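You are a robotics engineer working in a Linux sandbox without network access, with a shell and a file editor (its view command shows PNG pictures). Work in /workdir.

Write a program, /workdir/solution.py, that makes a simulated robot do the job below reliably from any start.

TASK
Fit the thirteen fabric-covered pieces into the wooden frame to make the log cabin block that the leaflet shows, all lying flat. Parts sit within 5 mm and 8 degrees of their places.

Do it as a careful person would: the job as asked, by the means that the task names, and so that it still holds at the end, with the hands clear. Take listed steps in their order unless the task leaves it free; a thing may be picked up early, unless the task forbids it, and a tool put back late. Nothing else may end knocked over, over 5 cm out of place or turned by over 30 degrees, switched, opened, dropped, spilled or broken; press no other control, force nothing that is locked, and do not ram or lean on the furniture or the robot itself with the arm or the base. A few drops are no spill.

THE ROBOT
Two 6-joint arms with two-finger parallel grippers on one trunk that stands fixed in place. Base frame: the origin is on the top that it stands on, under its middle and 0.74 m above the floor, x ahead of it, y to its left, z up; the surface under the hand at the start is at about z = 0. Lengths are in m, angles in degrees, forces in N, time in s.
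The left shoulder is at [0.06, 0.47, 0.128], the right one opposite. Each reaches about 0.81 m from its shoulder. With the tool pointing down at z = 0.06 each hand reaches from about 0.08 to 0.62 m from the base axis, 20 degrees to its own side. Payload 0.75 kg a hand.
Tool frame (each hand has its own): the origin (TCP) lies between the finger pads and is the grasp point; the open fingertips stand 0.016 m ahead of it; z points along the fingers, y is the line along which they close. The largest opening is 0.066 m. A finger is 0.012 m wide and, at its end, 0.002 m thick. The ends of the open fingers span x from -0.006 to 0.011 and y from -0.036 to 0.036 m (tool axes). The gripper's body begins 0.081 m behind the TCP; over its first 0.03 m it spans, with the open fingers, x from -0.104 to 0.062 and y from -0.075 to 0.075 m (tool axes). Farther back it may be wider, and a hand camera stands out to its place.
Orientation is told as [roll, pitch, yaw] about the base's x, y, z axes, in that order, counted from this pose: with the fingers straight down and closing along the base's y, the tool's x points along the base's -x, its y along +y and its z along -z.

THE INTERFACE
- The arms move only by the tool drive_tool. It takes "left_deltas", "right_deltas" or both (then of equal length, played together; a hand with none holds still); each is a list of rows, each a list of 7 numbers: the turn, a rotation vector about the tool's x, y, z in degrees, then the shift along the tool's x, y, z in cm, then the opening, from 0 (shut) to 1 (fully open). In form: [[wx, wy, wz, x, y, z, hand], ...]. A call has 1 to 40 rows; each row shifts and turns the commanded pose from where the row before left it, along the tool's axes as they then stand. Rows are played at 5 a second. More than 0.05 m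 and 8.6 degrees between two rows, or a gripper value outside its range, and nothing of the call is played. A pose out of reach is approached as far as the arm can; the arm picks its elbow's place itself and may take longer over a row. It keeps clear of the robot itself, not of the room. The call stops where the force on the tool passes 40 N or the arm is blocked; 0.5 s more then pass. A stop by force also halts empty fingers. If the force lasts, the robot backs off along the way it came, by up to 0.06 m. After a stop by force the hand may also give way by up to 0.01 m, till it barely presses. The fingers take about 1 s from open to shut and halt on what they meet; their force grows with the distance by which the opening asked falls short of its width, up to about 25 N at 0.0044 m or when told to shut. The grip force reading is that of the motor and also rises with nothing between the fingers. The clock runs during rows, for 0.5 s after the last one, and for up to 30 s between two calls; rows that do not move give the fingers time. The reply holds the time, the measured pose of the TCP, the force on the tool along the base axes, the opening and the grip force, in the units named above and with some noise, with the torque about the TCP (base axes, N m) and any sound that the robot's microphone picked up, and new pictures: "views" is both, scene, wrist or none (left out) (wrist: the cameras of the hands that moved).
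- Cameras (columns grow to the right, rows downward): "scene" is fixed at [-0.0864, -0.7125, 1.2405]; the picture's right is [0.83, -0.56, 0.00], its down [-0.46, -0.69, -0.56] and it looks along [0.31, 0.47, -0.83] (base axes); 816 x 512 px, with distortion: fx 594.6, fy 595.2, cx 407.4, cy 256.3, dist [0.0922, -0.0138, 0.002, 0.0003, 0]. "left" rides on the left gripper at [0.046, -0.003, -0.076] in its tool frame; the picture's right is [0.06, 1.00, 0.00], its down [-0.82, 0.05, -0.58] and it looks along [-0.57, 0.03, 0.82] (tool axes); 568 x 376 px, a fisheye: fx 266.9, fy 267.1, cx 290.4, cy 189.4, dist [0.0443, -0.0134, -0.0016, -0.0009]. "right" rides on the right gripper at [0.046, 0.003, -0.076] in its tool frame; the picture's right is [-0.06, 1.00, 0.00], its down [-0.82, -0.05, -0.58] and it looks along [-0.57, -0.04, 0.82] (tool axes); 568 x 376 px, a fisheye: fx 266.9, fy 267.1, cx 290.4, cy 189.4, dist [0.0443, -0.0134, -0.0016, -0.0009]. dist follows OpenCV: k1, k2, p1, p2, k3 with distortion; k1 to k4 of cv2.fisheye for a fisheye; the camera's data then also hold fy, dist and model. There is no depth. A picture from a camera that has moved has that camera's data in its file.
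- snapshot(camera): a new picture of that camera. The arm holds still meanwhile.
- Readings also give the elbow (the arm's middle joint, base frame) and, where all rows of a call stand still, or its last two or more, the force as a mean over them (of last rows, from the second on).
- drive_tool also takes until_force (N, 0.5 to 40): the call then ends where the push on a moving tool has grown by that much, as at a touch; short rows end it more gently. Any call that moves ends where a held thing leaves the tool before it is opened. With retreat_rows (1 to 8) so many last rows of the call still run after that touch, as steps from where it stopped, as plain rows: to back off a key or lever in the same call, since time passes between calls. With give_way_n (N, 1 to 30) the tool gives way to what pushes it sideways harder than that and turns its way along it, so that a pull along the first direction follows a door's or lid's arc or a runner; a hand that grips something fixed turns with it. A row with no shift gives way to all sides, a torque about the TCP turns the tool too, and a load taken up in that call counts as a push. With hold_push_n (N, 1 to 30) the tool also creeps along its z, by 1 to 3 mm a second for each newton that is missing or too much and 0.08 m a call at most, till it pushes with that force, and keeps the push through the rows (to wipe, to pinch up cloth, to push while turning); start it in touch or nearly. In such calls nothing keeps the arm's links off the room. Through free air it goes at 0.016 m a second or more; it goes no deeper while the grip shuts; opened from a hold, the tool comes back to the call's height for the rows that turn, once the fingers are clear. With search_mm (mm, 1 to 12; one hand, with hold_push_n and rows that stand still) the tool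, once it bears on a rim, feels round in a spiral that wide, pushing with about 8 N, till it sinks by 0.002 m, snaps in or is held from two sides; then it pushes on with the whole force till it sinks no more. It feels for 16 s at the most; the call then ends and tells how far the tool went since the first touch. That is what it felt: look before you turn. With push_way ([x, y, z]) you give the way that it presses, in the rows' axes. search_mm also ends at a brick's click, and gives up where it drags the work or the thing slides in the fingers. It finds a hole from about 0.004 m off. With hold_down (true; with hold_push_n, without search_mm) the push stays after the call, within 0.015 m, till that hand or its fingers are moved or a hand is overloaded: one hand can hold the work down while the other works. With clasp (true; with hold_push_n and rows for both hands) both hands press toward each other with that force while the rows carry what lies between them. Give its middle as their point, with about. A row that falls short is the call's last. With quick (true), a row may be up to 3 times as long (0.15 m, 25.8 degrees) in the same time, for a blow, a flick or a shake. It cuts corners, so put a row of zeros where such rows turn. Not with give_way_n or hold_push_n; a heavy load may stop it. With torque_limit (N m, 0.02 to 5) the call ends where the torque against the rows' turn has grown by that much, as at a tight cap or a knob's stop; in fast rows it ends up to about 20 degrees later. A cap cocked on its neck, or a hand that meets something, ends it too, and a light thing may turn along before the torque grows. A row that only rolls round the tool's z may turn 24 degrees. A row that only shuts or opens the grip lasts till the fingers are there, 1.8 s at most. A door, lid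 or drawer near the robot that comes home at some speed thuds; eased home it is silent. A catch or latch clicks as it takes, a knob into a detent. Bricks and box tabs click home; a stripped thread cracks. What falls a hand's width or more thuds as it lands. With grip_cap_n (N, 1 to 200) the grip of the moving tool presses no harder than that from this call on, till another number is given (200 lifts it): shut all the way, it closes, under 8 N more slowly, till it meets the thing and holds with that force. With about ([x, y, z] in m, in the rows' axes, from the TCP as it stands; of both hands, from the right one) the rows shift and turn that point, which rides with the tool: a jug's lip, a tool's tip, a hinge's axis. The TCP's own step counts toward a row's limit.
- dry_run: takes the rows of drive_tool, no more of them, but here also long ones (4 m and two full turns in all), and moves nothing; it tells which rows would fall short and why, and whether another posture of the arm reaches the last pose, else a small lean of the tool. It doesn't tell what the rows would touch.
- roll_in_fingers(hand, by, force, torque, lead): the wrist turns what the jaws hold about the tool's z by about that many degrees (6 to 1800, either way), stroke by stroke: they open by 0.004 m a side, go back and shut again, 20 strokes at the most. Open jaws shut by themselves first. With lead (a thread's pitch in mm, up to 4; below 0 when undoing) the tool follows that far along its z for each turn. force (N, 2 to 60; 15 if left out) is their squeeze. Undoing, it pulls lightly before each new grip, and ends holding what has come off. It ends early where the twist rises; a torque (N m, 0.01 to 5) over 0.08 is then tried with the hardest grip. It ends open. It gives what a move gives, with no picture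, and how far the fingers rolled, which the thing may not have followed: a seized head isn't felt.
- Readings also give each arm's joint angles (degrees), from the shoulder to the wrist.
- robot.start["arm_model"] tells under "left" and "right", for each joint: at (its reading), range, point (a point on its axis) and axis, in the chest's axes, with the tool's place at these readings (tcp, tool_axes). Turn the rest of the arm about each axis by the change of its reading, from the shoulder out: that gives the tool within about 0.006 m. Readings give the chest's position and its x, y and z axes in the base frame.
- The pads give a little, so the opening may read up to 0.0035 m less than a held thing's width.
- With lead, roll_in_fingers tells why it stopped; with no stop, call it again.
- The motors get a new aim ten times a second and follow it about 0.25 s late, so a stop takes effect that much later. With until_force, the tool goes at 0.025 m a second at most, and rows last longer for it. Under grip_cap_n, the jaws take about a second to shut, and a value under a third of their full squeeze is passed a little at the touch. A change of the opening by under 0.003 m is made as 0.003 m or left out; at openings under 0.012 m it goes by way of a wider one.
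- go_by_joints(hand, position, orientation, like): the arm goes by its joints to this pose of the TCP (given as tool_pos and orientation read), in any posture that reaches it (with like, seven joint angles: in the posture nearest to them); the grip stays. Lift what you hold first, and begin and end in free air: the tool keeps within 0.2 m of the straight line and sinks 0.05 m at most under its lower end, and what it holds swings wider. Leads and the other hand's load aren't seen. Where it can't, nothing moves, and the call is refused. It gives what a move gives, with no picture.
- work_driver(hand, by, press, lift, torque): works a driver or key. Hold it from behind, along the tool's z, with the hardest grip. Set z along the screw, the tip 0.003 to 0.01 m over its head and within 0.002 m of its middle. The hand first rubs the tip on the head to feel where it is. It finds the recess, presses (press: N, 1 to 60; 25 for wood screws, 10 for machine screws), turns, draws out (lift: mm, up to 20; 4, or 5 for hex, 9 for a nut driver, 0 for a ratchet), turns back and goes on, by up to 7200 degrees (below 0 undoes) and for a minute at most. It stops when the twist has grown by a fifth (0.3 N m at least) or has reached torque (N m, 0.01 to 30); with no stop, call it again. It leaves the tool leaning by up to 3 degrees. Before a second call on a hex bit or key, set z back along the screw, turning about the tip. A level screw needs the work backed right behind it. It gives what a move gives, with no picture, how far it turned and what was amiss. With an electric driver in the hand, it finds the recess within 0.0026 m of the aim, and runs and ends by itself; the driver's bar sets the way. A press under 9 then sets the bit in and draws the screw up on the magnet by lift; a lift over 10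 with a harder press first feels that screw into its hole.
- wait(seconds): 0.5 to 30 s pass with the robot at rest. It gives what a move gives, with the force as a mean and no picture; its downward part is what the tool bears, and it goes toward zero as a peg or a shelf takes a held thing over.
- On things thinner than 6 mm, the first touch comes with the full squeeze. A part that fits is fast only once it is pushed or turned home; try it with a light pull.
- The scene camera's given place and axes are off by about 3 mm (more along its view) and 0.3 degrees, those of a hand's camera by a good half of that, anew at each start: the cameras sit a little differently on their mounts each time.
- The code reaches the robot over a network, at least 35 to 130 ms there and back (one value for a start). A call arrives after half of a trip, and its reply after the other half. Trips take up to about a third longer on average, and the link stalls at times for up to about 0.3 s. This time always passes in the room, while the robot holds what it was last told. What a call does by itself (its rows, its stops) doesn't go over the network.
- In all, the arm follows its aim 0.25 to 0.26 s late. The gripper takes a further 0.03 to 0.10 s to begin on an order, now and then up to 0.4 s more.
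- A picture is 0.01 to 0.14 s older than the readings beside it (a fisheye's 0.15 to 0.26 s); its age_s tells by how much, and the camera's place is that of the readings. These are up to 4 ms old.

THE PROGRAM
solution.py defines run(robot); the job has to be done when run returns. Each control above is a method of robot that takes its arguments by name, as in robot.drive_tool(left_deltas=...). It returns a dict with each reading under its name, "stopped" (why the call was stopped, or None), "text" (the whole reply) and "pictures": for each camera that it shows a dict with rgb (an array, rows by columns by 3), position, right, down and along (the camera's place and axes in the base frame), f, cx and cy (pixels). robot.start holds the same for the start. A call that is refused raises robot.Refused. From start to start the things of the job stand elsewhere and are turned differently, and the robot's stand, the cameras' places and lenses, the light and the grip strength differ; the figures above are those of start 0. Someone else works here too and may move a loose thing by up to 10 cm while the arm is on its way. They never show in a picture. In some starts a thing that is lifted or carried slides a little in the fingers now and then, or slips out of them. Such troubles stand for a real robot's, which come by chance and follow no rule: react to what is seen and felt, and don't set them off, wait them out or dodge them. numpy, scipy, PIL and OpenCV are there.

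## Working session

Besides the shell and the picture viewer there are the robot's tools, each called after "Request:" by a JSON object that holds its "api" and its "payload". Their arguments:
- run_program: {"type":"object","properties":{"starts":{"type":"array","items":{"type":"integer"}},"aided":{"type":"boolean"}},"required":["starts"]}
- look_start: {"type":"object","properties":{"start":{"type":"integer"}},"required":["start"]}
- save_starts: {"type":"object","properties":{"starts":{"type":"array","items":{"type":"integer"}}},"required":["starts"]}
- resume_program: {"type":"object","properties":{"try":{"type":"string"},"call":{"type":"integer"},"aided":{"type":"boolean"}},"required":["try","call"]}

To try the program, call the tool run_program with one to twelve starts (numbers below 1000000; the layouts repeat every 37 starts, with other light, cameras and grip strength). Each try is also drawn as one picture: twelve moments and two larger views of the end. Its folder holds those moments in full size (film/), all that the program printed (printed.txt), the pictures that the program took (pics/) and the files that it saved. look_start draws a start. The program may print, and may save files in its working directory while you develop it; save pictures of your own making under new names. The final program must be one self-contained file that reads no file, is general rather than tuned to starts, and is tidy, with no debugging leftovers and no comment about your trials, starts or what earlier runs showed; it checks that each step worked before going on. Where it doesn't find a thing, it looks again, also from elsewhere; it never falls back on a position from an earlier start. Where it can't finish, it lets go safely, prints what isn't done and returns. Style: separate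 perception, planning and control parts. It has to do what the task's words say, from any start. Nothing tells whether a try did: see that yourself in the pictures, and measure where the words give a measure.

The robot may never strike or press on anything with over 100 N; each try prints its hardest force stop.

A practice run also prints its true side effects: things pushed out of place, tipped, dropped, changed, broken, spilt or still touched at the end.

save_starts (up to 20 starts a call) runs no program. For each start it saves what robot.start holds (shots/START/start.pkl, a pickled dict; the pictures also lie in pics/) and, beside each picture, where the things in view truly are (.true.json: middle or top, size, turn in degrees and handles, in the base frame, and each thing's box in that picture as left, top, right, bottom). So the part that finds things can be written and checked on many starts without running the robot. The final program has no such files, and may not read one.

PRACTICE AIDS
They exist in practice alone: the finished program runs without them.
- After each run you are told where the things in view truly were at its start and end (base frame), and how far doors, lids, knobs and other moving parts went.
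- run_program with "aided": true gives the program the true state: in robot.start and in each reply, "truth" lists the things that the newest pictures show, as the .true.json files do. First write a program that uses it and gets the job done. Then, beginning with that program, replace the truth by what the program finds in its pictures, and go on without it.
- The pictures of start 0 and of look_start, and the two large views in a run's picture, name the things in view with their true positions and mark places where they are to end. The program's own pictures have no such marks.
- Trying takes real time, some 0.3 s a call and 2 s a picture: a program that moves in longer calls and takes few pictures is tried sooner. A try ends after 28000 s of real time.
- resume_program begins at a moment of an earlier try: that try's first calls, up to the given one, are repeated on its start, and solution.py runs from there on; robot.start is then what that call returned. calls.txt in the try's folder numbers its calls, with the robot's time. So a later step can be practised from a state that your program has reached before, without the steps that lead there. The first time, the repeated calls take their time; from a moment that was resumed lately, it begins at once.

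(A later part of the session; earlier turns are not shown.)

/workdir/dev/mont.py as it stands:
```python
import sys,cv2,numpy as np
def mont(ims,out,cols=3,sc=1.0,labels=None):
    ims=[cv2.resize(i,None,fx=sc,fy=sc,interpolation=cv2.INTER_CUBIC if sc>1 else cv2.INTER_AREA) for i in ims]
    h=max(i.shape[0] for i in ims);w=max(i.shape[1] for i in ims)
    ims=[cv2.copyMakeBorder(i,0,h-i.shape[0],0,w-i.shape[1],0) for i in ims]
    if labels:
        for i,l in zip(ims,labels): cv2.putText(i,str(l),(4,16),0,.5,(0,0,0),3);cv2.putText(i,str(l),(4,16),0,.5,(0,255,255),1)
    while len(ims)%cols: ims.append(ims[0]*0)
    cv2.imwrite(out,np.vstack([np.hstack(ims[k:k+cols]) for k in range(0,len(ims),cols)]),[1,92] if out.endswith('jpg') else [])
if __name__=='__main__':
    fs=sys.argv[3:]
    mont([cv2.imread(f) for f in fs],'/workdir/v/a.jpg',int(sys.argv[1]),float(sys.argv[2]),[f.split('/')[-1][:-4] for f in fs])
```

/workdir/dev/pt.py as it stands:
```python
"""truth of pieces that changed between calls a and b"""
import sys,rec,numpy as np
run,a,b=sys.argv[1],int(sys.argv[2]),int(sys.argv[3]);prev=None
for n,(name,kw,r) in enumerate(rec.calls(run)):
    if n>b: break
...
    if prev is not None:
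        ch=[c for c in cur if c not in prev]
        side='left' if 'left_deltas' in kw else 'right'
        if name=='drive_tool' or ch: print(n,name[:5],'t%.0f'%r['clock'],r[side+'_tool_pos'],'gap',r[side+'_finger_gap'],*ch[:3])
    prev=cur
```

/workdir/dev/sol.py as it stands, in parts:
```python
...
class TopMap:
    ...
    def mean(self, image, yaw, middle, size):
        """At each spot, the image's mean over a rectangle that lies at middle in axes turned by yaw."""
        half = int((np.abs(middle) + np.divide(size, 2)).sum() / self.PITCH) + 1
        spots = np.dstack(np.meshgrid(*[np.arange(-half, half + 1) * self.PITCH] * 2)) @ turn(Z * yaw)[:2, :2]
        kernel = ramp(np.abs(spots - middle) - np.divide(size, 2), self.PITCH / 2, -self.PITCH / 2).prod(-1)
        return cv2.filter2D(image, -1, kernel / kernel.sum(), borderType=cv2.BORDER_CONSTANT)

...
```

```bash
cd /workdir; dev/show 017_start28 830 999; cd dev; python3 pt.py 017_start28 790 999 | grep -E "\(" | cut -c1-260
```

```text
830 t1277 step level [-2.9 -1.5  3.1|-0.74  0.79 -0.15] F[-1. -2.  9.]
831 t1279 step beside [ 1.3 -3.6  3.4|-0.59  0.29  0.12] F[ -6. -11.  -1.]
836 t1284 step home [-0.6 -1.7  1.9|-0.68  0.17  0.07] F[-3. -5. -4.]
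838 t1284 frame q0.75 n177 g0 [-1.2  0.2  0.1|-0.26 -0.31 -0.10]
838 t1284 held q0.94 n0 g0 [ 0.1  0.0 -0.0| 0.01 -0.58  0.16] hand [-1.6 -0.1 21.7| 0.04 14.49 -0.68]
838 t1284 inside misfit=[1.2 9.5 9.9]
845 t1291 frame q0.80 n591 g00 [ 0.0 -0.3  0.1|-0.11 -0.31 -0.08]
845 t1291 home q0.59 n28 g00 [ 2.5 -0.2  0.9| 0.57  0.82 -0.76] c1.00 l0.98
845 t1291 result piece=white 1 misfit=[2.8 1.1 0.7]
850 t1310 plan red 1 left direct 0 lean 0 along 0.00 twist 0 roll 0
853 t1312 piece q0.87 n57 g11 [ 0.6 -0.1 -0.8|-0.51 -3.65  0.93] c1.00 l0.99
855 t1314 near q0.98 n0 g1 [ 0.2 -0.1  0.0|-0.00 -0.00  0.01]
857 t1317 shut gap=0.0237
859 t1319 held q0.92 n0 g1 [ 0.9  0.2  0.2|-0.01 -0.28 -0.21] hand [-1.6  0.2 17.7| 0.01 -0.23  0.21]
864 t1331 put down [ 0.4 -0.7  0.3|-0.51 -0.14 -0.18] at=[187.  35.  10.]
870 t1351 plan red 1 right direct 1 lean -8 along 0.00 twist 0 roll 0
873 t1353 piece q0.87 n58 g11 [ 0.5 -1.5 -0.1| 0.88 -1.58 -0.15] c1.00 l0.99
875 t1355 near q0.99 n0 g1 [ 0.0 -0.2 -0.0| 0.00 -0.00  0.32]
877 t1357 shut gap=0.0237
879 t1359 held q0.98 n0 g1 [ 0.9  0.1 -0.3| 0.07  0.58 -0.36] hand [-1.7  0.1 19.0|-0.04  8.43  0.36]
882 t1367 frame q0.88 n279 g1 [ 1.4  0.1 -0.2| 0.02 -0.09  0.08]
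882 t1367 held q0.93 n0 g1 [-0.2  0.0  0.1| 0.02  0.10 -0.12] hand [-1.5  0.1 18.9|-0.04  8.53  0.48]
884 t1369 frame q0.89 n261 g1 [ 0.4  0.0 -0.2|-0.08 -0.07 -0.31]
884 t1369 held q0.93 n0 g1 [-0.1  0.0  0.0| 0.00  0.15 -0.06] hand [-1.5  0.1 18.8|-0.03  8.68  0.54]
887 t1374 step above [-0.0 -0.2 -0.1|-0.16  0.19 -0.38] F[-10.  11.  -2.]
889 t1378 step dipped [ 0.2  0.9  0.4| 0.08 -0.19 -0.20] F[-0.  2.  3.]
890 t1380 step pushed [-0.9 -0.6  0.5|-0.08  0.26  0.24] F[ 5. -7.  1.]
891 t1383 step level [-2.1 -1.7 -0.1|-0.28  0.16  0.11] F[ 5. -3.  2.]
892 t1384 step beside [ 0.5 -1.0 -1.0|-0.24 -0.23  0.15] F[ 6. -4.  1.]
895 t1387 step home [ 0.5 -2.1  0.2|-0.42 -0.44  0.03] F[-3.  2. -4.]
897 t1388 frame q0.73 n160 g0 [-0.4  0.5  0.1|-0.05 -0.03 -0.15]
897 t1388 held q0.97 n0 g0 [ 0.0 -0.0  0.0| 0.01 -0.17  0.01] hand [-1.5  0.1 18.8|-0.05  8.51  0.53]
897 t1388 inside misfit=[1.4 9.9 9.9]
904 t1394 frame q0.85 n689 g01 [ 0.3 -0.2 -0.3|-0.06  0.19  0.02]
904 t1394 home q0.38 n10 g01 [-3.2 -1.6 -1.1|-0.52  0.75 -8.59] c0.86 l0.98
904 t1394 piece q0.82 n12 g01 [ 0.4 -1.0 -1.0| 2.20  2.45  2.58] c1.00 l0.98
904 t1394 result piece=red 1 misfit=[ 1.8 -0.5 -0.5]
920 t1428 frame q0.82 n1421 g1111 [ 0.5 -0.4 -0.4| 0.08  0.02  0.12]
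920 t1428 home q0.97 n167 g11 [-0.4  0.2 -0.5|-0.69 -0.35  0.07] c0.24 l0.94
920 t1428 home q0.79 n72 g11 [-2.6 -2.6  4.1| 0.08 -2.83 -1.83] c0.35 l0.40
920 t1428 home q0.97 n100 g11 [ 0.8  0.8 -1.4|-0.28  1.79  1.80] c0.97 l0.83
920 t1428 home q1.00 n71 g11 [-0.2  0.4 -0.3|-1.41 -0.06 -0.05] c0.00 l0.99
920 t1428 home q0.98 n91 g11 [ 0.5  1.1 -2.6| 0.06 -2.33 -0.54] c0.97 l0.89
920 t1428 home q0.98 n45 g11 [-0.3  0.4 -0.4|-0.02 -0.62  0.28] c0.63 l0.98
920 t1428 home q1.00 n85 g11 [-0.1  0.3 -0.5|-0.87  0.11  0.05] c0.86 l0.97
920 t1428 home q0.90 n42 g11 [ 0.1  0.3 -0.2|-0.29  0.54 -0.50] c0.91 l0.96
920 t1428 home q0.86 n9 g11 [-0.2  0.5 -0.6|-0.09  0.64  0.28] c0.84 l0.95
920 t1428 home q0.90 n24 g11 [-0.1  0.4 -0.1| 0.41 -0.86 -0.96] c0.92 l0.96
920 t1428 home q0.83 n8 g11 [-0.7  1.2 -0.3|-1.66 -0.66  0.88] c0.94 l0.96
920 t1428 home q0.95 n10 g11 [-0.7  1.2 -0.3| 0.20  0.21 -0.10] c0.98 l0.98
920 t1428 home q0.98 n21 g11 [-0.4  0.6 -0.9|-0.27  0.73  0.05] c0.93 l0.95
920 t1428 home q0.90 n13 g11 [ 0.2  4.2  2.5| 0.02 -1.28 -0.93] c0.98 l0.86
920 t1428 home q0.90 n9 g11 [ 0.1  3.9  2.1| 0.07 -1.30 -0.73] c1.00 l0.84
920 t1428 home q1.00 n13 g11 [-1.2 -0.7 -6.6|-0.00  0.39 -2.02] c0.99 l0.91
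920 t1428 home q0.95 n9 g11 [ 2.9  1.0 -0.5|-0.14 -0.63 -0.63] c1.00 l0.98
920 t1428 home q0.55 n5 g11 [ 1.6  0.2 -0.3| 0.04 -1.03  0.52] c1.00 l0.99

790 drive t1210 [0.3337, -0.0414, 0.0519] gap 0.0237 ('short ', (0.332, -0.05, 0.035), 50, 94.0, 1, (0.024, 0.045)) ('short ', (0.338, -0.013, 0.02), 50, -176.0, 0, (0.01, 0.03)) ('long f', (0.337, 0.012, 0.02), 100, -176.0, 0, (0.01, 0.03))
791 drive t1211 [0.3337, -0.0416, 0.051] gap 0.0237 ('short ', (0.332, -0.05, 0.034), 50, 94.0, 1, (0.023, 0.044))
792 drive t1213 [0.3298, -0.0431, 0.0502] gap 0.0237 ('block ', (0.353, -0.038, 0.01), 211, -86.0, 0, (0.0, 0.02)) ('short ', (0.328, -0.052, 0.033), 50, 94.0, 1, (0.023, 0.044)) ('short ', (0.38, -0.035, 0.02), 75, 94.0, 0, (0.01, 0.03))
793 drive t1214 [0.3295, -0.0432, 0.0485] gap 0.0237 ('short ', (0.328, -0.052, 0.032), 50, 95.0, 1, (0.021, 0.042))
794 drive t1214 [0.3295, -0.0432, 0.0482] gap 0.0237 ('short ', (0.328, -0.052, 0.031), 50, 95.0, 1, (0.021, 0.042))
796 drive t1216 [0.3282, -0.0423, 0.0473] gap 0.0314 ('short ', (0.329, -0.051, 0.02), 50, 95.0, 0, (0.01, 0.03))
801 drive t1221 [0.2874, -0.0445, 0.095] gap 0.0659 ('small ', (0.34, 0.235, 0.003), 260, -90.0, 0, (0.0, 0.006))
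815 drive t1251 [0.1744, 0.0161, 0.0833] gap 0.0237 ('fabric', (0.168, 0.018, 0.063), 25, 106.0, 0, (0.052, 0.073))
818 drive t1260 [0.3227, -0.0515, 0.0902] gap 0.0237 ('fabric', (0.328, -0.04, 0.075), 25, -57.0, 14, (0.062, 0.088)) ('log ca', (0.616, -0.045, 0.133), 420, -97.0, 0, (0.0, 0.265))
819 drive t1264 [0.3465, -0.0674, 0.0913] gap 0.0237 ('fabric', (0.354, -0.061, 0.077), 25, -86.0, 16, (0.064, 0.09))
821 drive t1266 [0.3462, -0.0669, 0.0655] gap 0.0237 ('fabric', (0.354, -0.06, 0.051), 25, -87.0, 17, (0.038, 0.064))
823 drive t1268 [0.3439, -0.0661, 0.0654] gap 0.0237 ('fabric', (0.352, -0.059, 0.051), 25, -87.0, 15, (0.038, 0.064))
824 drive t1270 [0.3446, -0.0664, 0.0561] gap 0.0237 ('fabric', (0.352, -0.059, 0.041), 25, -87.0, 15, (0.028, 0.054))
825 drive t1272 [0.3391, -0.0671, 0.0577] gap 0.0237 ('fabric', (0.347, -0.06, 0.043), 25, -87.0, 16, (0.03, 0.056)) ('short ', (0.329, -0.052, 0.02), 50, 93.0, 0, (0.01, 0.03))
826 drive t1272 [0.3383, -0.0671, 0.0573] gap 0.0237 ('fabric', (0.346, -0.06, 0.042), 25, -87.0, 16, (0.029, 0.056))
827 drive t1273 [0.3394, -0.0664, 0.0571] gap 0.0237 ('fabric', (0.347, -0.059, 0.042), 25, -87.0, 16, (0.029, 0.055)) ('short ', (0.329, -0.051, 0.02), 50, 93.0, 2, (0.01, 0.031))
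828 drive t1276 [0.3461, -0.064, 0.0577] gap 0.0237 ('fabric', (0.35, -0.059, 0.04), 25, -87.0, 2, (0.029, 0.05)) ('short ', (0.329, -0.051, 0.02), 50, 93.0, 1, (0.01, 0.03))
829 drive t1276 [0.3468, -0.0639, 0.0577] gap 0.0237 ('short ', (0.329, -0.051, 0.02), 50, 93.0, 3, (0.01, 0.031))
830 drive t1277 [0.3475, -0.0634, 0.0572] gap 0.0237 ('fabric', (0.351, -0.058, 0.039), 25, -87.0, 2, (0.029, 0.05)) ('short ', (0.33, -0.051, 0.021), 50, 93.0, 5, (0.01, 0.032))
831 drive t1279 [0.3467, -0.067, 0.0576] gap 0.0237 ('fabric', (0.35, -0.062, 0.04), 25, -87.0, 2, (0.029, 0.05)) ('short ', (0.329, -0.053, 0.02), 50, 93.0, 1, (0.01, 0.03))
832 drive t1280 [0.3523, -0.0674, 0.0567] gap 0.0237 ('fabric', (0.356, -0.062, 0.039), 25, -87.0, 2, (0.028, 0.049)) ('short ', (0.332, -0.053, 0.023), 50, 93.0, 18, (0.009, 0.036))
833 drive t1281 [0.3491, -0.0685, 0.046] gap 0.0237 ('fabric', (0.353, -0.063, 0.028), 25, -87.0, 2, (0.017, 0.038)) ('short ', (0.329, -0.053, 0.023), 50, 92.0, 79, (0.009, 0.037))
834 drive t1282 [0.3471, -0.0684, 0.0451] gap 0.0237 ('fabric', (0.351, -0.063, 0.027), 25, -87.0, 2, (0.017, 0.038)) ('short ', (0.328, -0.053, 0.022), 50, 93.0, 90, (0.01, 0.035))
835 drive t1283 [0.3476, -0.0683, 0.0465] gap 0.0237 ('fabric', (0.351, -0.063, 0.028), 25, -87.0, 2, (0.018, 0.039)) ('short ', (0.327, -0.053, 0.022), 50, 93.0, 90, (0.01, 0.035))
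836 drive t1284 [0.3488, -0.0688, 0.0501] gap 0.0237 ('fabric', (0.353, -0.063, 0.032), 25, -87.0, 2, (0.021, 0.043))
837 drive t1284 [0.349, -0.0688, 0.0504] gap 0.0237 ('fabric', (0.353, -0.063, 0.032), 25, -87.0, 2, (0.022, 0.043))
839 drive t1286 [0.3493, -0.0696, 0.051] gap 0.0314 ('fabric', (0.353, -0.064, 0.02), 25, -87.0, 0, (0.01, 0.03))
844 drive t1291 [0.3446, -0.0279, 0.0979] gap 0.0659 ('small ', (0.34, 0.235, 0.003), 260, -90.0, 0, (0.0, 0.006))
847 drive t1299 [0.3183, -0.4842, 0.241] gap 0.0659 ('large ', (0.337, -0.314, 0.003), 260, -90.0, 0, (0.0, 0.006))
857 drive t1317 [0.2146, 0.1874, 0.0269] gap 0.0237 ('fabric', (0.213, 0.185, 0.01), 25, 76.0, 1, (0.0, 0.02))
858 drive t1319 [0.214, 0.1873, 0.0827] gap 0.0237 ('fabric', (0.213, 0.185, 0.066), 25, 76.0, 1, (0.056, 0.076))
861 drive t1327 [0.2002, 0.0326, 0.0802] gap 0.0237 ('fabric', (0.198, 0.029, 0.064), 25, 124.0, 2, (0.053, 0.074))
862 drive t1328 [0.1998, 0.031, 0.0496] gap 0.0237 ('fabric', (0.198, 0.027, 0.033), 25, 124.0, 2, (0.023, 0.044))
863 drive t1330 [0.1998, 0.0308, 0.0337] gap 0.0237 ('fabric', (0.198, 0.027, 0.017), 25, 124.0, 1, (0.007, 0.027))
864 drive t1331 [0.2001, 0.0301, 0.029] gap 0.0237 ('fabric', (0.198, 0.027, 0.012), 25, 124.0, 1, (0.002, 0.023))
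865 drive t1332 [0.2, 0.0302, 0.0287] gap 0.0314 ('fabric', (0.198, 0.027, 0.01), 25, 124.0, 0, (0.0, 0.02))
877 drive t1357 [0.2027, 0.0197, 0.0296] gap 0.0237 ('fabric', (0.199, 0.027, 0.01), 25, 123.0, 0, (0.0, 0.02))
878 drive t1359 [0.2045, 0.0181, 0.0811] gap 0.0237 ('fabric', (0.201, 0.025, 0.062), 25, 123.0, 1, (0.052, 0.072))
881 drive t1367 [0.3524, -0.0429, 0.0984] gap 0.0237 ('fabric', (0.349, -0.035, 0.079), 25, 8.0, 26, (0.062, 0.095)) ('log ca', (0.616, -0.045, 0.133), 420, -97.0, 0, (0.0, 0.265))
883 drive t1369 [0.356, -0.045, 0.0752] gap 0.0237 ('fabric', (0.352, -0.037, 0.056), 25, 7.0, 25, (0.039, 0.072))
885 drive t1371 [0.3561, -0.0473, 0.0733] gap 0.0237 ('fabric', (0.353, -0.039, 0.054), 25, 7.0, 25, (0.037, 0.07))
886 drive t1373 [0.3584, -0.0461, 0.0727] gap 0.0237 ('fabric', (0.355, -0.038, 0.053), 25, 7.0, 25, (0.037, 0.069))
887 drive t1374 [0.3565, -0.0465, 0.0729] gap 0.0237 ('fabric', (0.353, -0.038, 0.053), 25, 7.0, 25, (0.037, 0.07))
888 drive t1376 [0.3574, -0.0458, 0.0642] gap 0.0237 ('fabric', (0.354, -0.038, 0.045), 25, 8.0, 25, (0.028, 0.061))
889 drive t1378 [0.3576, -0.0466, 0.0627] gap 0.0237 ('fabric', (0.354, -0.038, 0.043), 25, 7.0, 25, (0.027, 0.059))
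890 drive t1380 [0.3629, -0.0516, 0.0628] gap 0.0237 ('fabric', (0.359, -0.043, 0.043), 25, 8.0, 25, (0.027, 0.059))
891 drive t1383 [0.3522, -0.0438, 0.0525] gap 0.0237 ('fabric', (0.355, -0.04, 0.034), 25, 4.0, 1, (0.024, 0.044)) ('fabric', (0.352, -0.064, 0.02), 25, -86.0, 0, (0.01, 0.03)) ('small ', (0.34, 0.235, 0.003), 260, -90.0, 0, (0.0, 0.006))
892 drive t1384 [0.3519, -0.0433, 0.0516] gap 0.0237 ('fabric', (0.355, -0.039, 0.033), 25, 4.0, 1, (0.023, 0.044))
893 drive t1385 [0.3514, -0.0434, 0.0468] gap 0.0237 ('fabric', (0.354, -0.039, 0.029), 25, 4.0, 1, (0.018, 0.039)) ('short ', (0.358, -0.089, 0.02), 75, 4.0, 0, (0.01, 0.03))
894 drive t1386 [0.3514, -0.0429, 0.0472] gap 0.0237 ('fabric', (0.354, -0.039, 0.029), 25, 4.0, 1, (0.019, 0.039)) ('fabric', (0.352, -0.064, 0.02), 25, -86.0, 2, (0.01, 0.031)) ('short ', (0.358, -0.088, 0.02), 75, 4.0, 0, (0.01, 0.03))
895 drive t1387 [0.3508, -0.0433, 0.0487] gap 0.0237 ('fabric', (0.354, -0.039, 0.03), 25, 4.0, 1, (0.02, 0.041)) ('fabric', (0.352, -0.064, 0.021), 25, -86.0, 3, (0.01, 0.031)) ('short ', (0.38, -0.036, 0.02), 75, 94.0, 0, (0.01, 0.03))
896 drive t1388 [0.351, -0.0433, 0.049] gap 0.0237 ('fabric', (0.352, -0.064, 0.02), 25, -86.0, 0, (0.01, 0.03))
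898 drive t1389 [0.3516, -0.0425, 0.0491] gap 0.0314 ('fabric', (0.354, -0.039, 0.02), 25, 5.0, 0, (0.01, 0.03))
903 drive t1394 [0.3516, -0.0821, 0.0947] gap 0.0655 ('large ', (0.337, -0.314, 0.003), 260, -90.0, 0, (0.0, 0.006))
906 drive t1402 [0.3155, -0.4836, 0.2402] gap 0.0655 ('small ', (0.34, 0.235, 0.003), 260, -90.0, 0, (0.0, 0.006))
911 drive t1411 [0.3826, 0.0029, 0.1121] gap 0.0314 ('log ca', (0.616, -0.045, 0.133), 420, -97.0, 0, (0.0, 0.265))
914 drive t1419 [0.316, 0.4693, 0.2336] gap 0.0314 ('large ', (0.337, -0.314, 0.003), 260, -90.0, 0, (0.0, 0.006))
916 drive t1425 [0.3032, -0.0798, 0.1071] gap 0.0655 ('log ca', (0.616, -0.045, 0.133), 420, -97.0, 0, (0.0, 0.265))
922 drive t1438 [0.3164, -0.4848, 0.241] gap 0.0655 ('small ', (0.34, 0.235, 0.003), 260, -90.0, 0, (0.0, 0.006))
```

```bash
cd /workdir; cat src/b_cam.py src/e_model.py; cat dev/pt.py dev/moved.py dev/sumr.py
```

```text
# ---------------------------------------------------------------------------
# Perception: cameras and the mat's grid
# ---------------------------------------------------------------------------

class View:
    """A hand camera's fisheye picture and the pose it was taken from."""

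    def __init__(self, picture):
        axes = np.column_stack([picture["right"], picture["down"], picture["along"]])
        self.pose = pose(picture["position"], Rotation.from_matrix(axes).as_matrix())
        self.focal = np.array([picture["f"], picture["fy"]])
        self.centre = np.array([picture["cx"], picture["cy"]])
        self.lens = np.r_[np.asarray(picture["dist"])[::-1], 1.0]
        self.rgb = np.ascontiguousarray(picture["rgb"], np.uint8)
        self.smooth = cv2.GaussianBlur(self.rgb.astype(np.float32), (0, 0), 0.7)
        self.materials = self.open = None

    def project(self, points):
        local = (np.asarray(points) - self.pose[:3, 3]) @ self.pose[:3, :3]
        radius = np.hypot(local[..., 0], local[..., 1]) + 1e-12
        angle = np.minimum(np.arctan2(radius, local[..., 2]), 1.5)
        scale = angle * np.polyval(self.lens, angle ** 2) / radius
        return local[..., :2] * scale[..., None] * self.focal + self.centre

    def rays(self, pixels):
        plane = (np.asarray(pixels, float) - self.centre) / self.focal
        radius = np.linalg.norm(plane, axis=-1, keepdims=True) + 1e-12
        angle = radius
        for _ in range(6):
            angle = radius / np.polyval(self.lens, angle ** 2)
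        local = np.concatenate([plane * np.sin(angle) / radius, np.cos(angle)], -1)
        return local @ self.pose[:3, :3].T

    def mask_fingers(self, mount, gap):
        """Marks what the fingers hide. mount: the camera's pose in the tool's axes."""
        height, width = self.rgb.shape[:2]
        pixels = np.dstack(np.meshgrid(np.arange(0, width, 2), np.arange(0, height, 2)))
        rays, (x, y, z) = self.rays(pixels) @ self.pose[:3, :3] @ mount[:3, :3].T, mount[:3, 3]
        behind = np.maximum(-rays[..., 0], 1e-3)
        near_side, far_side = (np.abs(y + rays[..., 1] * (x - face) / behind) - gap / 2 for face in (7 * MM, -5 * MM))
        depth = z + rays[..., 2] * (x - 7 * MM) / behind
        fingers = (far_side > -1.2 * MM) & (depth < FINGERTIP + 7 * MM - 0.62 * np.clip(near_side, 0, 55 * MM))
        rim = np.linalg.norm((pixels - self.centre) / self.focal, axis=-1) > 1.08
        self.open = cv2.resize((~(fingers | rim)).astype(np.uint8), (width, height), interpolation=cv2.INTER_NEAREST)
        self.open[:3] = self.open[-3:] = self.open[:, :3] = self.open[:, -3:] = 0

    def shows(self, pixels):
        column, row = (np.clip(np.rint(pixels[..., k]), 0, self.open.shape[1 - k] - 1).astype(int) for k in (0, 1))
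        return self.open[row, column] > 0


def sample(image, pixels):
    pixels = pixels.astype(np.float32)
    return cv2.remap(image, pixels[..., 0], pixels[..., 1], cv2.INTER_LINEAR, borderMode=cv2.BORDER_REPLICATE)


def mat_mask(rgb):
    red, green, blue = np.moveaxis(cv2.medianBlur(rgb, 7) + np.float32(4), -1, 0)
    mat = (green > 1.12 * red) & (green > 1.04 * blue) & (green > 40)
    return cv2.erode(mat.astype(np.uint8), np.ones((5, 5), np.uint8)) > 0


def grid_line_points(rgb):
    """Pixels on the mat's printed lines, and each line's direction there."""
    light = cv2.GaussianBlur(np.log(rgb[..., :2].sum(-1, np.float32) + 8), (0, 0), 1.2)
    gx, gy = (cv2.Sobel(light, cv2.CV_32F, *order) / 8 for order in ((1, 0), (0, 1)))
    xx, yy, xy = (cv2.Sobel(light, cv2.CV_32F, *order) / 4 for order in ((2, 0), (0, 2), (1, 1)))
    spread = np.hypot((xx - yy) / 2, xy)
    across, along = (xx + yy) / 2 - spread, (xx + yy) / 2 + spread
    angle = 0.5 * np.arctan2(-2 * xy, yy - xx)
    normal = np.dstack([np.cos(angle), np.sin(angle)])
    crest = -normal * ((gx * normal[..., 0] + gy * normal[..., 1]) / np.minimum(across, -1e-6))[..., None]
    ridge = mat_mask(rgb) & (across < -0.004) & (np.abs(along) < -0.4 * across) & (np.abs(crest).max(-1) <= 0.5)
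    ridge[:4] = ridge[-4:] = ridge[:, :4] = ridge[:, -4:] = False
    pixels = np.argwhere(ridge)[:, ::-1] + crest[ridge]
    if len(pixels) < 100:
        return pixels[:0], pixels[:0]
    weight = (ridge * -across).astype(np.float32)
    cos, sin = (cv2.GaussianBlur(weight * f(2 * angle), (0, 0), 2)[ridge] for f in (np.cos, np.sin))
    angle = 0.5 * np.arctan2(sin, cos)
    way = np.c_[-np.sin(angle), np.cos(angle)]
    tree = cKDTree(pixels)
    straight, ends = np.ones(len(pixels), bool), []
    for reach in (6, -6):
        miss, other = tree.query(pixels + reach * way)
        straight &= (miss < 1.2) & (np.abs((way[other] * way).sum(1)) > 0.95)
        ends.append(pixels[other])
    return pixels[straight], unit(ends[0] - ends[1])[straight]


def square_to_grid(planes):
    """The turn that lays the lines' viewing planes along x and y, and the axis that crosses each line."""
    total = np.eye(3)
    for scale in (0.12, 0.08, 0.05, 0.035, 0.025, 0.02, 0.02):
        normals = planes @ total.T
        crossing = (np.abs(normals[:, 1]) > np.abs(normals[:, 0])).astype(int)
        way = np.eye(3)[1 - crossing]
        miss, slope = (normals * way).sum(1), np.cross(normals, way)
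        weighted = slope.T / (1 + (miss / scale) ** 2) ** 2
        total = turn(-np.linalg.solve(weighted @ slope + 0.05 * np.eye(3), weighted @ miss)) @ total
    return total, crossing, np.abs(miss) < 0.12


def grid_phase(rays, crossing, height):
    """The tilt and the position at which the lines repeat most nearly at the grid's pitch."""
    thin = slice(None, None, max(1, len(rays) // 300))
    rays, crossing = rays[thin], crossing[thin]
    heights = height + np.arange(-20, 20, 2) * MM
    best = (-1, None, None)
    for tilt in itertools.product(np.arange(-1.6, 1.7, 0.8) * DEG, repeat=2):
        tilted = turn(np.r_[tilt, 0])
        turned = rays @ tilted.T
        slope = turned[np.arange(len(rays)), crossing] / -turned[:, 2]
        waves = np.exp(2j * np.pi / GRID_PITCH * np.outer(heights, slope)) @ np.eye(2)[crossing]
        strength = np.abs(waves).sum(1)
        k = strength.argmax()
        if strength[k] > best[0]:
            best = strength[k], tilted, np.r_[-np.angle(waves[k]) / (2 * np.pi) * GRID_PITCH, heights[k]]
    return best[1:]


def locate_on_grid(view):
    """The camera's pose and its covariance, in the grid cell nearest to view.pose; None if the grid is unclear."""
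    pixels, way = grid_line_points(view.rgb)
    rays = view.rays(pixels)
    steep = rays[:, 2] < -0.45
    if steep.sum() < 100:
        return None
    rays = rays[steep]
    total, crossing, fits = square_to_grid(unit(np.cross(rays, view.rays(pixels + way / 2)[steep])))
    rays, crossing = rays[fits], crossing[fits]
    if len(rays) < 100:
        return None
    tilt, place = grid_phase(rays @ total.T, crossing, view.pose[2, 3])
    total, index = tilt @ total, np.arange(len(rays))
    for scale in (3, 2, 1.2, 0.8, 0.6, 0.5, 0.5, 0.5):
        turned = rays @ total.T
        reach = -place[2] / turned[:, 2:]
        line = np.round((place + turned * reach)[index, crossing] / GRID_PITCH) * GRID_PITCH
        planes = unit(np.eye(3)[crossing] * place[2] + np.outer(line - place[crossing], Z))
        miss = (planes * turned).sum(1) * view.focal[0]
        slope = np.c_[planes / reach, np.cross(turned, planes)] * view.focal[0]
        weighted = slope.T / (1 + (miss / scale) ** 2) ** 2
        information = weighted @ slope + 1e-3 * np.eye(6)
        step = -np.linalg.solve(information, weighted @ miss)
        place, total = place + step[:3], turn(step[3:]) @ total
    covariance = np.linalg.inv(information) * (1 + (600 / len(pixels)) ** 3)
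    if np.mean(np.abs(miss) < 0.8) < 0.78 or np.diag(covariance)[:3].max() > (2.5 * MM) ** 2:
        return None
    place[:2] = view.pose[:2, 3] + wrapped(place[:2] - view.pose[:2, 3], GRID_PITCH)
    return pose(place + Z * GRID_HEIGHT, total @ view.pose[:3, :3]), covariance


# ---------------------------------------------------------------------------
# Arm model: kinematics, and the difference between readings and truth
# ---------------------------------------------------------------------------

DOWN = np.diag([-1.0, 1.0, -1.0])


def tool_reading(reply, side):
    axes = Rotation.from_euler("xyz", reply[side + "_orientation"], degrees=True).as_matrix()
    return pose(reply[side + "_tool_pos"], axes @ DOWN)


class Kinematics:
    JOINTS = [0, 1, 3, 4, 5, 6]

    def __init__(self, start, side):
        model = start["arm_model"][side]
        chest = pose(start["chest position"], np.array(start["chest axes"]).T)
        self.sign = 1 if side == "left" else -1
        self.rest = np.array(model["at"])[self.JOINTS] * DEG
        self.limits = np.array(model["range"])[self.JOINTS] * DEG
        self.points = transform(chest, model["point"])[self.JOINTS]
        self.axes = unit(np.array(model["axis"])[self.JOINTS] @ chest[:3, :3].T)
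        tool = chest @ pose(model["tcp"], np.array(model["tool_axes"]).T)
        self.tool = pose(tool[:3, 3], Rotation.from_matrix(tool[:3, :3]).as_matrix())
        self.wrist = transform(inverse(self.tool), self.points[4])
        self.span = np.linalg.norm(np.diff(self.points[[1, 2, 4]], axis=0), axis=1).sum()

    def chain(self, joints):
        """The tool's pose, and a point on and the direction of each joint's axis."""
        total, points, axes = np.eye(4), [], []
        for point, axis, angle in zip(self.points, self.axes, joints - self.rest):
            points.append(transform(total, point))
            axes.append(total[:3, :3] @ axis)
            turned = turn(axis * angle)
            total = total @ pose(point - turned @ point, turned)
        return total @ self.tool, np.array(points), np.array(axes)

    def forward(self, joints):
        return self.chain(joints)[0]

    def guess(self, tool):
        ahead, left, _ = transform(tool, self.wrist) - self.points[0]
        heading = np.arctan2(-self.sign * left, ahead)
        roll = wrapped(heading + self.sign * (yaw_of(tool) - np.pi))
        return np.array([heading, 0.3, 1.3, 0, 1.4, roll])

    def wrist_roll(self, tool):
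        """The tool's yaw from the arm's heading, counted the way round that the last joint goes."""
        rough, solved = self.guess(tool)[5], self.solve(tool)
        return rough if solved is None else solved[5] + wrapped(rough - solved[5])

    def solve(self, tool, near=None):
        """Joint angles that put the tool there, or None."""
        if np.linalg.norm(transform(tool, self.wrist) - self.points[1]) > self.span:
            return None
        joints = self.guess(tool) if near is None else np.array(near)
        for _ in range(25):
            reached, points, axes = self.chain(joints)
            miss = difference(tool, reached)
            if np.abs(miss).max() < 1e-6:
                return wrapped(joints) if near is None else joints
            slope = np.c_[np.cross(axes, reached[:3, 3] - points), axes]
            joints += np.clip(np.linalg.solve(slope @ slope.T + 1e-7 * np.eye(6), slope @ miss), -0.4, 0.4)
        return None


class Calibration:
    """Kalman filter over joint offsets, the arm's place on the mat and the camera's seat on the hand."""

    PRIOR = np.r_[np.array([0.5, 0.25, 0.3, 2, 2, 2]) * DEG,
                  np.array([12, 12, 0.3]) * MM, np.full(3, 0.2 * DEG),
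                  np.full(3, 1.5 * MM), np.full(3, 0.2 * DEG)]
    DRIFT = np.array([0.04, 0.04, 0.04, 0.12, 0.12, 0.06]) * DEG
    NOISE = np.r_[np.full(3, 0.15 * MM), np.full(3, 0.04 * DEG)]

    def __init__(self, kinematics, mount):
        self.kinematics, self.given_mount = kinematics, mount
        self.state = np.zeros(len(self.PRIOR))
        self.covariance = np.diag(self.PRIOR ** 2)
        self.last_joints = None

    @property
    def base(self):
        foot = self.kinematics.points[0]
        return nudged(pose(foot), self.state[6:12]) @ pose(-foot)

    @property
    def mount(self):
        return nudged(self.given_mount, self.state[12:])

    def tool(self, joints):
        """Where the tool truly is at these joint readings."""
        return self.base @ self.kinematics.forward(joints + self.state[:6])

    def joints(self, tool, near=None):
        """The joint readings at which the tool is truly there, or None."""
        offsets = self.state[:6]
        joints = self.kinematics.solve(inverse(self.base) @ tool, None if near is None else near + offsets)
        return None if joints is None else joints - offsets

    def slope(self, joints):
        tool, points, axes = self.kinematics.chain(joints + self.state[:6])
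        camera = (tool @ self.mount)[:3, 3]
        zero, eye = np.zeros((3, 3)), np.eye(3)
        lever = np.cross(eye, camera - points[0]).T
        return np.block([[np.cross(axes, camera - points).T, eye, lever, tool[:3, :3], zero],
                         [axes.T, zero, eye, zero, tool[:3, :3]]])

    def update(self, joints, camera, covariance):
        """Takes in a measured camera pose; False if it contradicts what is known, even allowing for a load."""
        travel = 0 if self.last_joints is None else np.abs(joints - self.last_joints).max()
        self.last_joints, before = joints, self.state
        for drift, limit in ((np.clip(travel / (20 * DEG), 0.3, 1), 30), (10, 60)):
            known = self.covariance + np.diag(np.r_[self.DRIFT ** 2 * drift, np.zeros(12)])
            for _ in range(3):
                slope = self.slope(joints)
                miss = difference(camera, self.tool(joints) @ self.mount) + slope @ (self.state - before)
                weight = np.linalg.inv(slope @ known @ slope.T + covariance + np.diag(self.NOISE ** 2))
                gain = known @ slope.T @ weight
                self.state = before + gain @ miss
            if miss @ weight @ miss < limit:
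                self.covariance = known - gain @ slope @ known
                return True
            self.state = before
        self.covariance[:6, :6] += np.diag(self.DRIFT ** 2) * 4
        return False

    def shift_origin(self, shift):
        self.state[6:9] += shift
"""truth of pieces that changed between calls a and b"""
import sys,rec,numpy as np
run,a,b=sys.argv[1],int(sys.argv[2]),int(sys.argv[3]);prev=None
for n,(name,kw,r) in enumerate(rec.calls(run)):
    if n>b: break
    if n<a-1 or isinstance(r,str) or 'clock' not in r or not r.get('truth'): continue
    cur=[(t['name'][:6],tuple(t['centre']),round(max(t['size'])*1000),t.get('yaw'),t.get('tilt'),tuple(t.get('foot_top_z',()))) for t in r['truth'] if 'size' in t]
    if prev is not None:
        ch=[c for c in cur if c not in prev]
        side='left' if 'left_deltas' in kw else 'right'
        if name=='drive_tool' or ch: print(n,name[:5],'t%.0f'%r['clock'],r[side+'_tool_pos'],'gap',r[side+'_finger_gap'],*ch[:3])
    prev=cur
"""When did the frame / boards move (by truth)?"""
import sys,rec,numpy as np
for run in sys.argv[1:]:
    last={}
    for n,(name,kw,r) in enumerate(rec.calls(run)):
        if isinstance(r,str) or 'clock' not in r or not r.get('truth'): continue
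        for t in r['truth']:
            nm=t['name']
            if 'centre' not in t: continue
            if 'fabric' in nm and 'board' not in nm: continue
            p=np.array(t['centre']);a=t.get('yaw',0)
            if nm in last and (np.linalg.norm(p-last[nm][1])>0.003):
                print(run,nm,'calls',last[nm][0],'->',n,'t%.0f'%r['clock'],last[nm][1],'->',p,last[nm][2],a)
            last[nm]=(n,p,a)
import sys,glob,re,itertools
for d in sorted(glob.glob('/workdir/runs/%s*'%sys.argv[1])):
    try: L=open(d+'/notes.txt').read().splitlines()
    except FileNotFoundError: continue
    ev=[]
    for l in L:
        w=l.split()
        if w[2]=='trouble': ev.append((re.sub(r'-cell piece| piece=|why=','',' '+' '.join(w[3:]))[:90],w[0]))
        elif w[2]=='result':
            m=[float(x) for x in re.findall(r'-?\d+\.\d*',l.split('misfit')[1])]
            ev.append((w[3][6:8]+w[4][0]+('' if max(m)<3 else '!%s'%m),w[0]))
        elif w[2] in('put','pressed','survey'): ev.append((w[2],w[0]))
        elif w[2]=='inside':
            m=[float(x) for x in re.findall(r'-?\d+\.\d*',l.split('misfit')[1].split('rims')[0])];ev.append(('i' if m[0]<3 and max(m[1:])<12 else 'i%s'%[round(x) for x in m],w[0]))
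    out=[]
    for k,g in itertools.groupby(ev,key=lambda e:e[0]):
        g=list(g);out.append(k+('x%d'%len(g) if len(g)>1 else '')+('@'+g[0][1] if len(k)>8 else ''))
    print(d.split('/')[-1],L[-1].split()[1],' '.join(out));print()
```

```bash
cd /workdir; rm -f v/a.jpg; python3 dev/mont.py 2 0.8 runs/017_start28/n816_held.jpg runs/017_start28/n820_held.jpg runs/017_start28/n822_held.jpg runs/017_start28/n838_held.jpg; ls runs/017_start28 | tail -12; cat dev/viz.py; cat dev/t51.py
```

```text
n897_frame.jpg
n897_held.jpg
n904_frame.jpg
n904_home.jpg
n904_piece.jpg
n920_frame.jpg
n920_home.jpg
notes.txt
pics
printed.txt
said.txt
solution.py
from sol import *
from mont import mont
import pickle
np.set_printoptions(suppress=True,linewidth=200,precision=2)
PAL=dict(blue=(255,80,0),purple=(200,0,140),pink=(200,120,255),red=(0,0,255),teal=(220,220,0),yellow=(0,230,255),wood=(110,150,180),mat=(40,90,40),white=(255,255,255),rail=(20,50,130))
def classes(m): return np.clip(sum(m[k][...,None]*np.array(c) for k,c in PAL.items()),0,255).astype(np.uint8)
def dots(im,uv,col,sc=1,r=1):
    for p in uv: cv2.circle(im,tuple(np.round(((p+.5)*sc-.5)*8).astype(int).tolist()),int(r*8),col,-1,cv2.LINE_AA,3)
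def draw(view,boxes,where,others=(),sc=2,im=None,col=(0,255,0)):
    if im is None: im=cv2.resize(view.rgb[...,::-1],None,fx=sc,fy=sc,interpolation=cv2.INTER_CUBIC)
    o=Outline(view,boxes,where,others,3*MM);dots(im,o.pixels,col,sc,1);return im
def crop(im,uv,r):
    im=cv2.copyMakeBorder(im,r,r,r,r,0);u,v=np.clip(np.round(uv).astype(int),0,[im.shape[1]-2*r,im.shape[0]-2*r]);return im[v:v+2*r,u:u+2*r].copy()
import sys,pickle,glob
from viz import *
import sol
Z0=np.zeros((4,4,3),np.uint8)
def replay(f,locate=None,verbose=False):
    D=pickle.load(open(f,'rb'));st=D[0][2];K={s:Kinematics(st,s) for s in('left','right')};C={};rows=[]
    for n,side,r,p,pts in D:
        v=View({**p,'rgb':Z0});k=K[side]
        if side not in C: C[side]=Calibration(k,inverse(tool_reading(st,side))@v.pose)
        c=C[side];j=k.solve(tool_reading(r,side),np.array(r[side+'_joint angles'])[k.JOINTS]*DEG)
        pred=v.pose=c.tool(j)@c.mount;sol.grid_line_points=lambda rgb:pts
        loc=locate_on_grid(v) if locate is None else locate(v,c,j)
        ok=loc is not None and c.update(j,*loc)
        t0=pred@inverse(c.mount);t1=c.tool(j)
        rows.append(dict(run=f[-15:-4],n=n,side=side,np=len(pts[0]),ok=ok,loc=loc is not None,inn=difference(loc[0],pred) if loc else np.zeros(6),sd=np.sqrt(np.diag(loc[1])) if loc else np.zeros(6),move=difference(t1,t0),z=t0[2,3],tool=t1))
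    return rows
if __name__=='__main__':
    R=[r for f in sorted(glob.glob('/workdir/v/grid_01*.pkl')) for r in replay(f) if r['n']>40]
    pickle.dump(R,open('/workdir/v/rows.pkl','wb'))
    for lo,hi in((0,150),(150,200),(200,300),(300,400),(400,600),(600,900),(900,1500),(1500,1e9)):
        S=[r for r in R if lo<=r['np']<hi];m=np.array([np.linalg.norm(r['move'][:3]) for r in S if r['ok']]+[0])/MM
        print(lo,len(S),'loc',sum(r['loc'] for r in S),'ok',sum(r['ok'] for r in S),'move',np.percentile(m,[50,90,99,100]))
    for r in R:
        if np.linalg.norm(r['move'][:3])>3.5*MM: print(r['run'],r['n'],r['side'],r['np'],'z%.0f'%(r['z']/MM),'inn',np.r_[r['inn'][:3]/MM,r['inn'][3:]/DEG].round(1),'sd',np.r_[r['sd'][:3]/MM,r['sd'][3:]/DEG].round(1),'move',(r['move'][:3]/MM).round(1))
```

View /workdir/v/a.jpg

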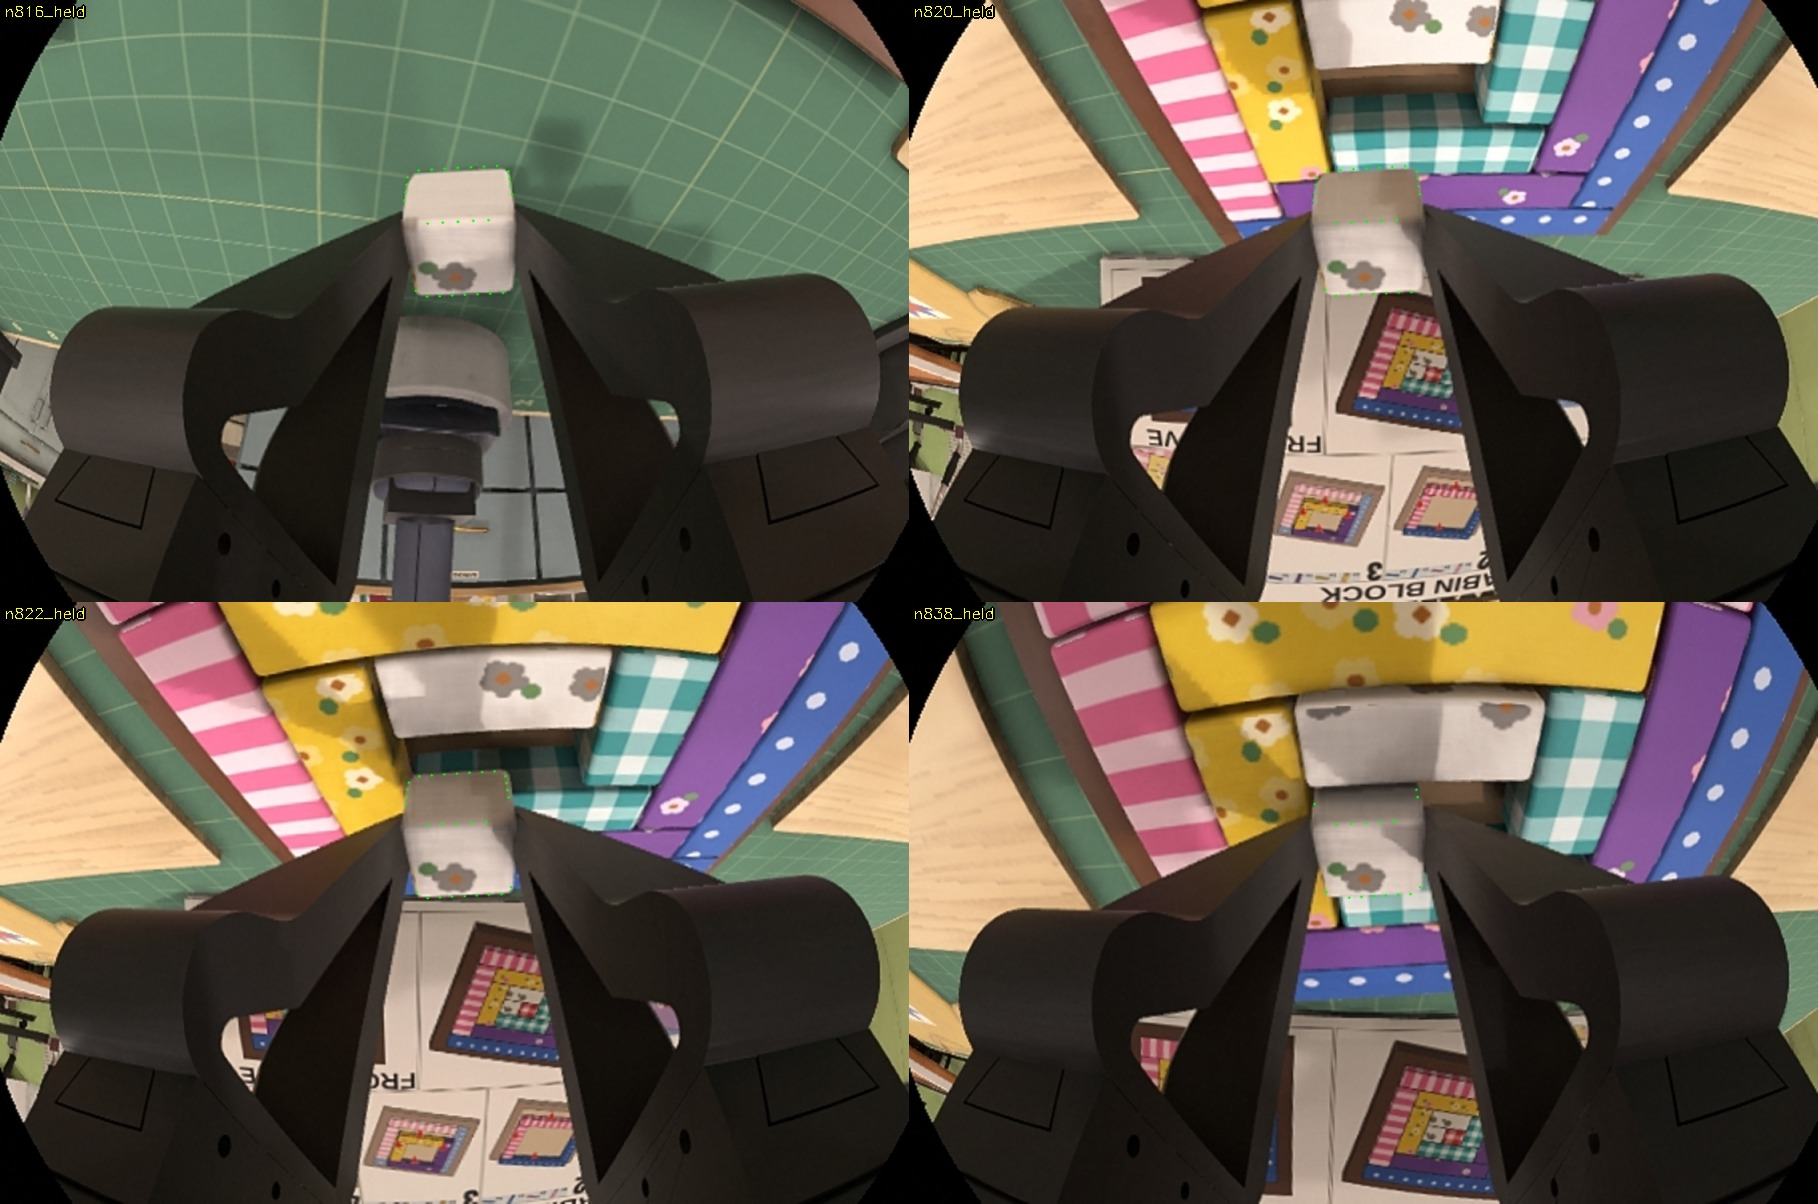

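```bash
cd /workdir; cat > dev/t60.py <<'E'
import glob,re,numpy as np,collections
np.set_printoptions(suppress=True,linewidth=200,precision=1)
R=[];H=[]
num=lambda s:[float(x) for x in re.findall(r'-?\d+\.\d*',s)]
for d in sorted(glob.glob('/workdir/runs/01[3-9]*')):
    cur=None;piece=None;k=0
    for l in open(d+'/notes.txt'):
        w=l.split()
        if w[2]=='plan': piece=w[3]+w[4][0];k=0
        if w[2]=='held':
            v=num(l[l.index('['):]);H.append((d[-11:],w[0],piece,k,float(w[3][1:]),v[:6]));k+=1
        if w[2]=='step':
            if w[3]=='above': cur=dict(run=d[-11:],n=w[0],piece=piece);R.append(cur)
            cur[w[3]]=num(l[l.index('['):])[:6]
        if w[2]=='inside' and cur is not None: cur['in']=num(l.split('misfit')[1].split('rims')[0])
print(len(R))
for k in('dipped','pushed','level','beside','home'):
    a=np.array([r[k][:3] for r in R if k in r]);print(k,np.percentile(a[:,2],[1,50,90,97,99,100]),'x',np.percentile(a[:,0],[1,10,50,90,99,100]))
for r in R:
    if 'level' not in r or r['level'][2]>1.6 or r['beside'][2]>2.4 or r['home'][2]>2 or 'in' not in r or r['in'][0]>3 or max(r['in'][1:])>14:
        print(r['run'],r['n'],r['piece'],*[np.array(r[k][:3]) for k in('dipped','pushed','level','beside','home','in') if k in r])
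by=collections.defaultdict(list)
for h in H: by[h[2],min(h[3],3)].append(h[5])
for k in sorted(by):
    a=np.array(by[k]);print(k,len(a),'mean',a.mean(0)[[0,2,4]],'med abs',np.median(abs(a),0)[[0,2,4]],'p90',np.percentile(abs(a),90,axis=0)[[0,2,4]])
E
python3 dev/t60.py
```

```text
Traceback (most recent call last):
  File "/workdir/dev/t60.py", line 7, in <module>
    for l in open(d+'/notes.txt'):
             ~~~~^^^^^^^^^^^^^^^^
FileNotFoundError: [Errno 2] No such file or directory: '/workdir/runs/013_start10/notes.txt'
```

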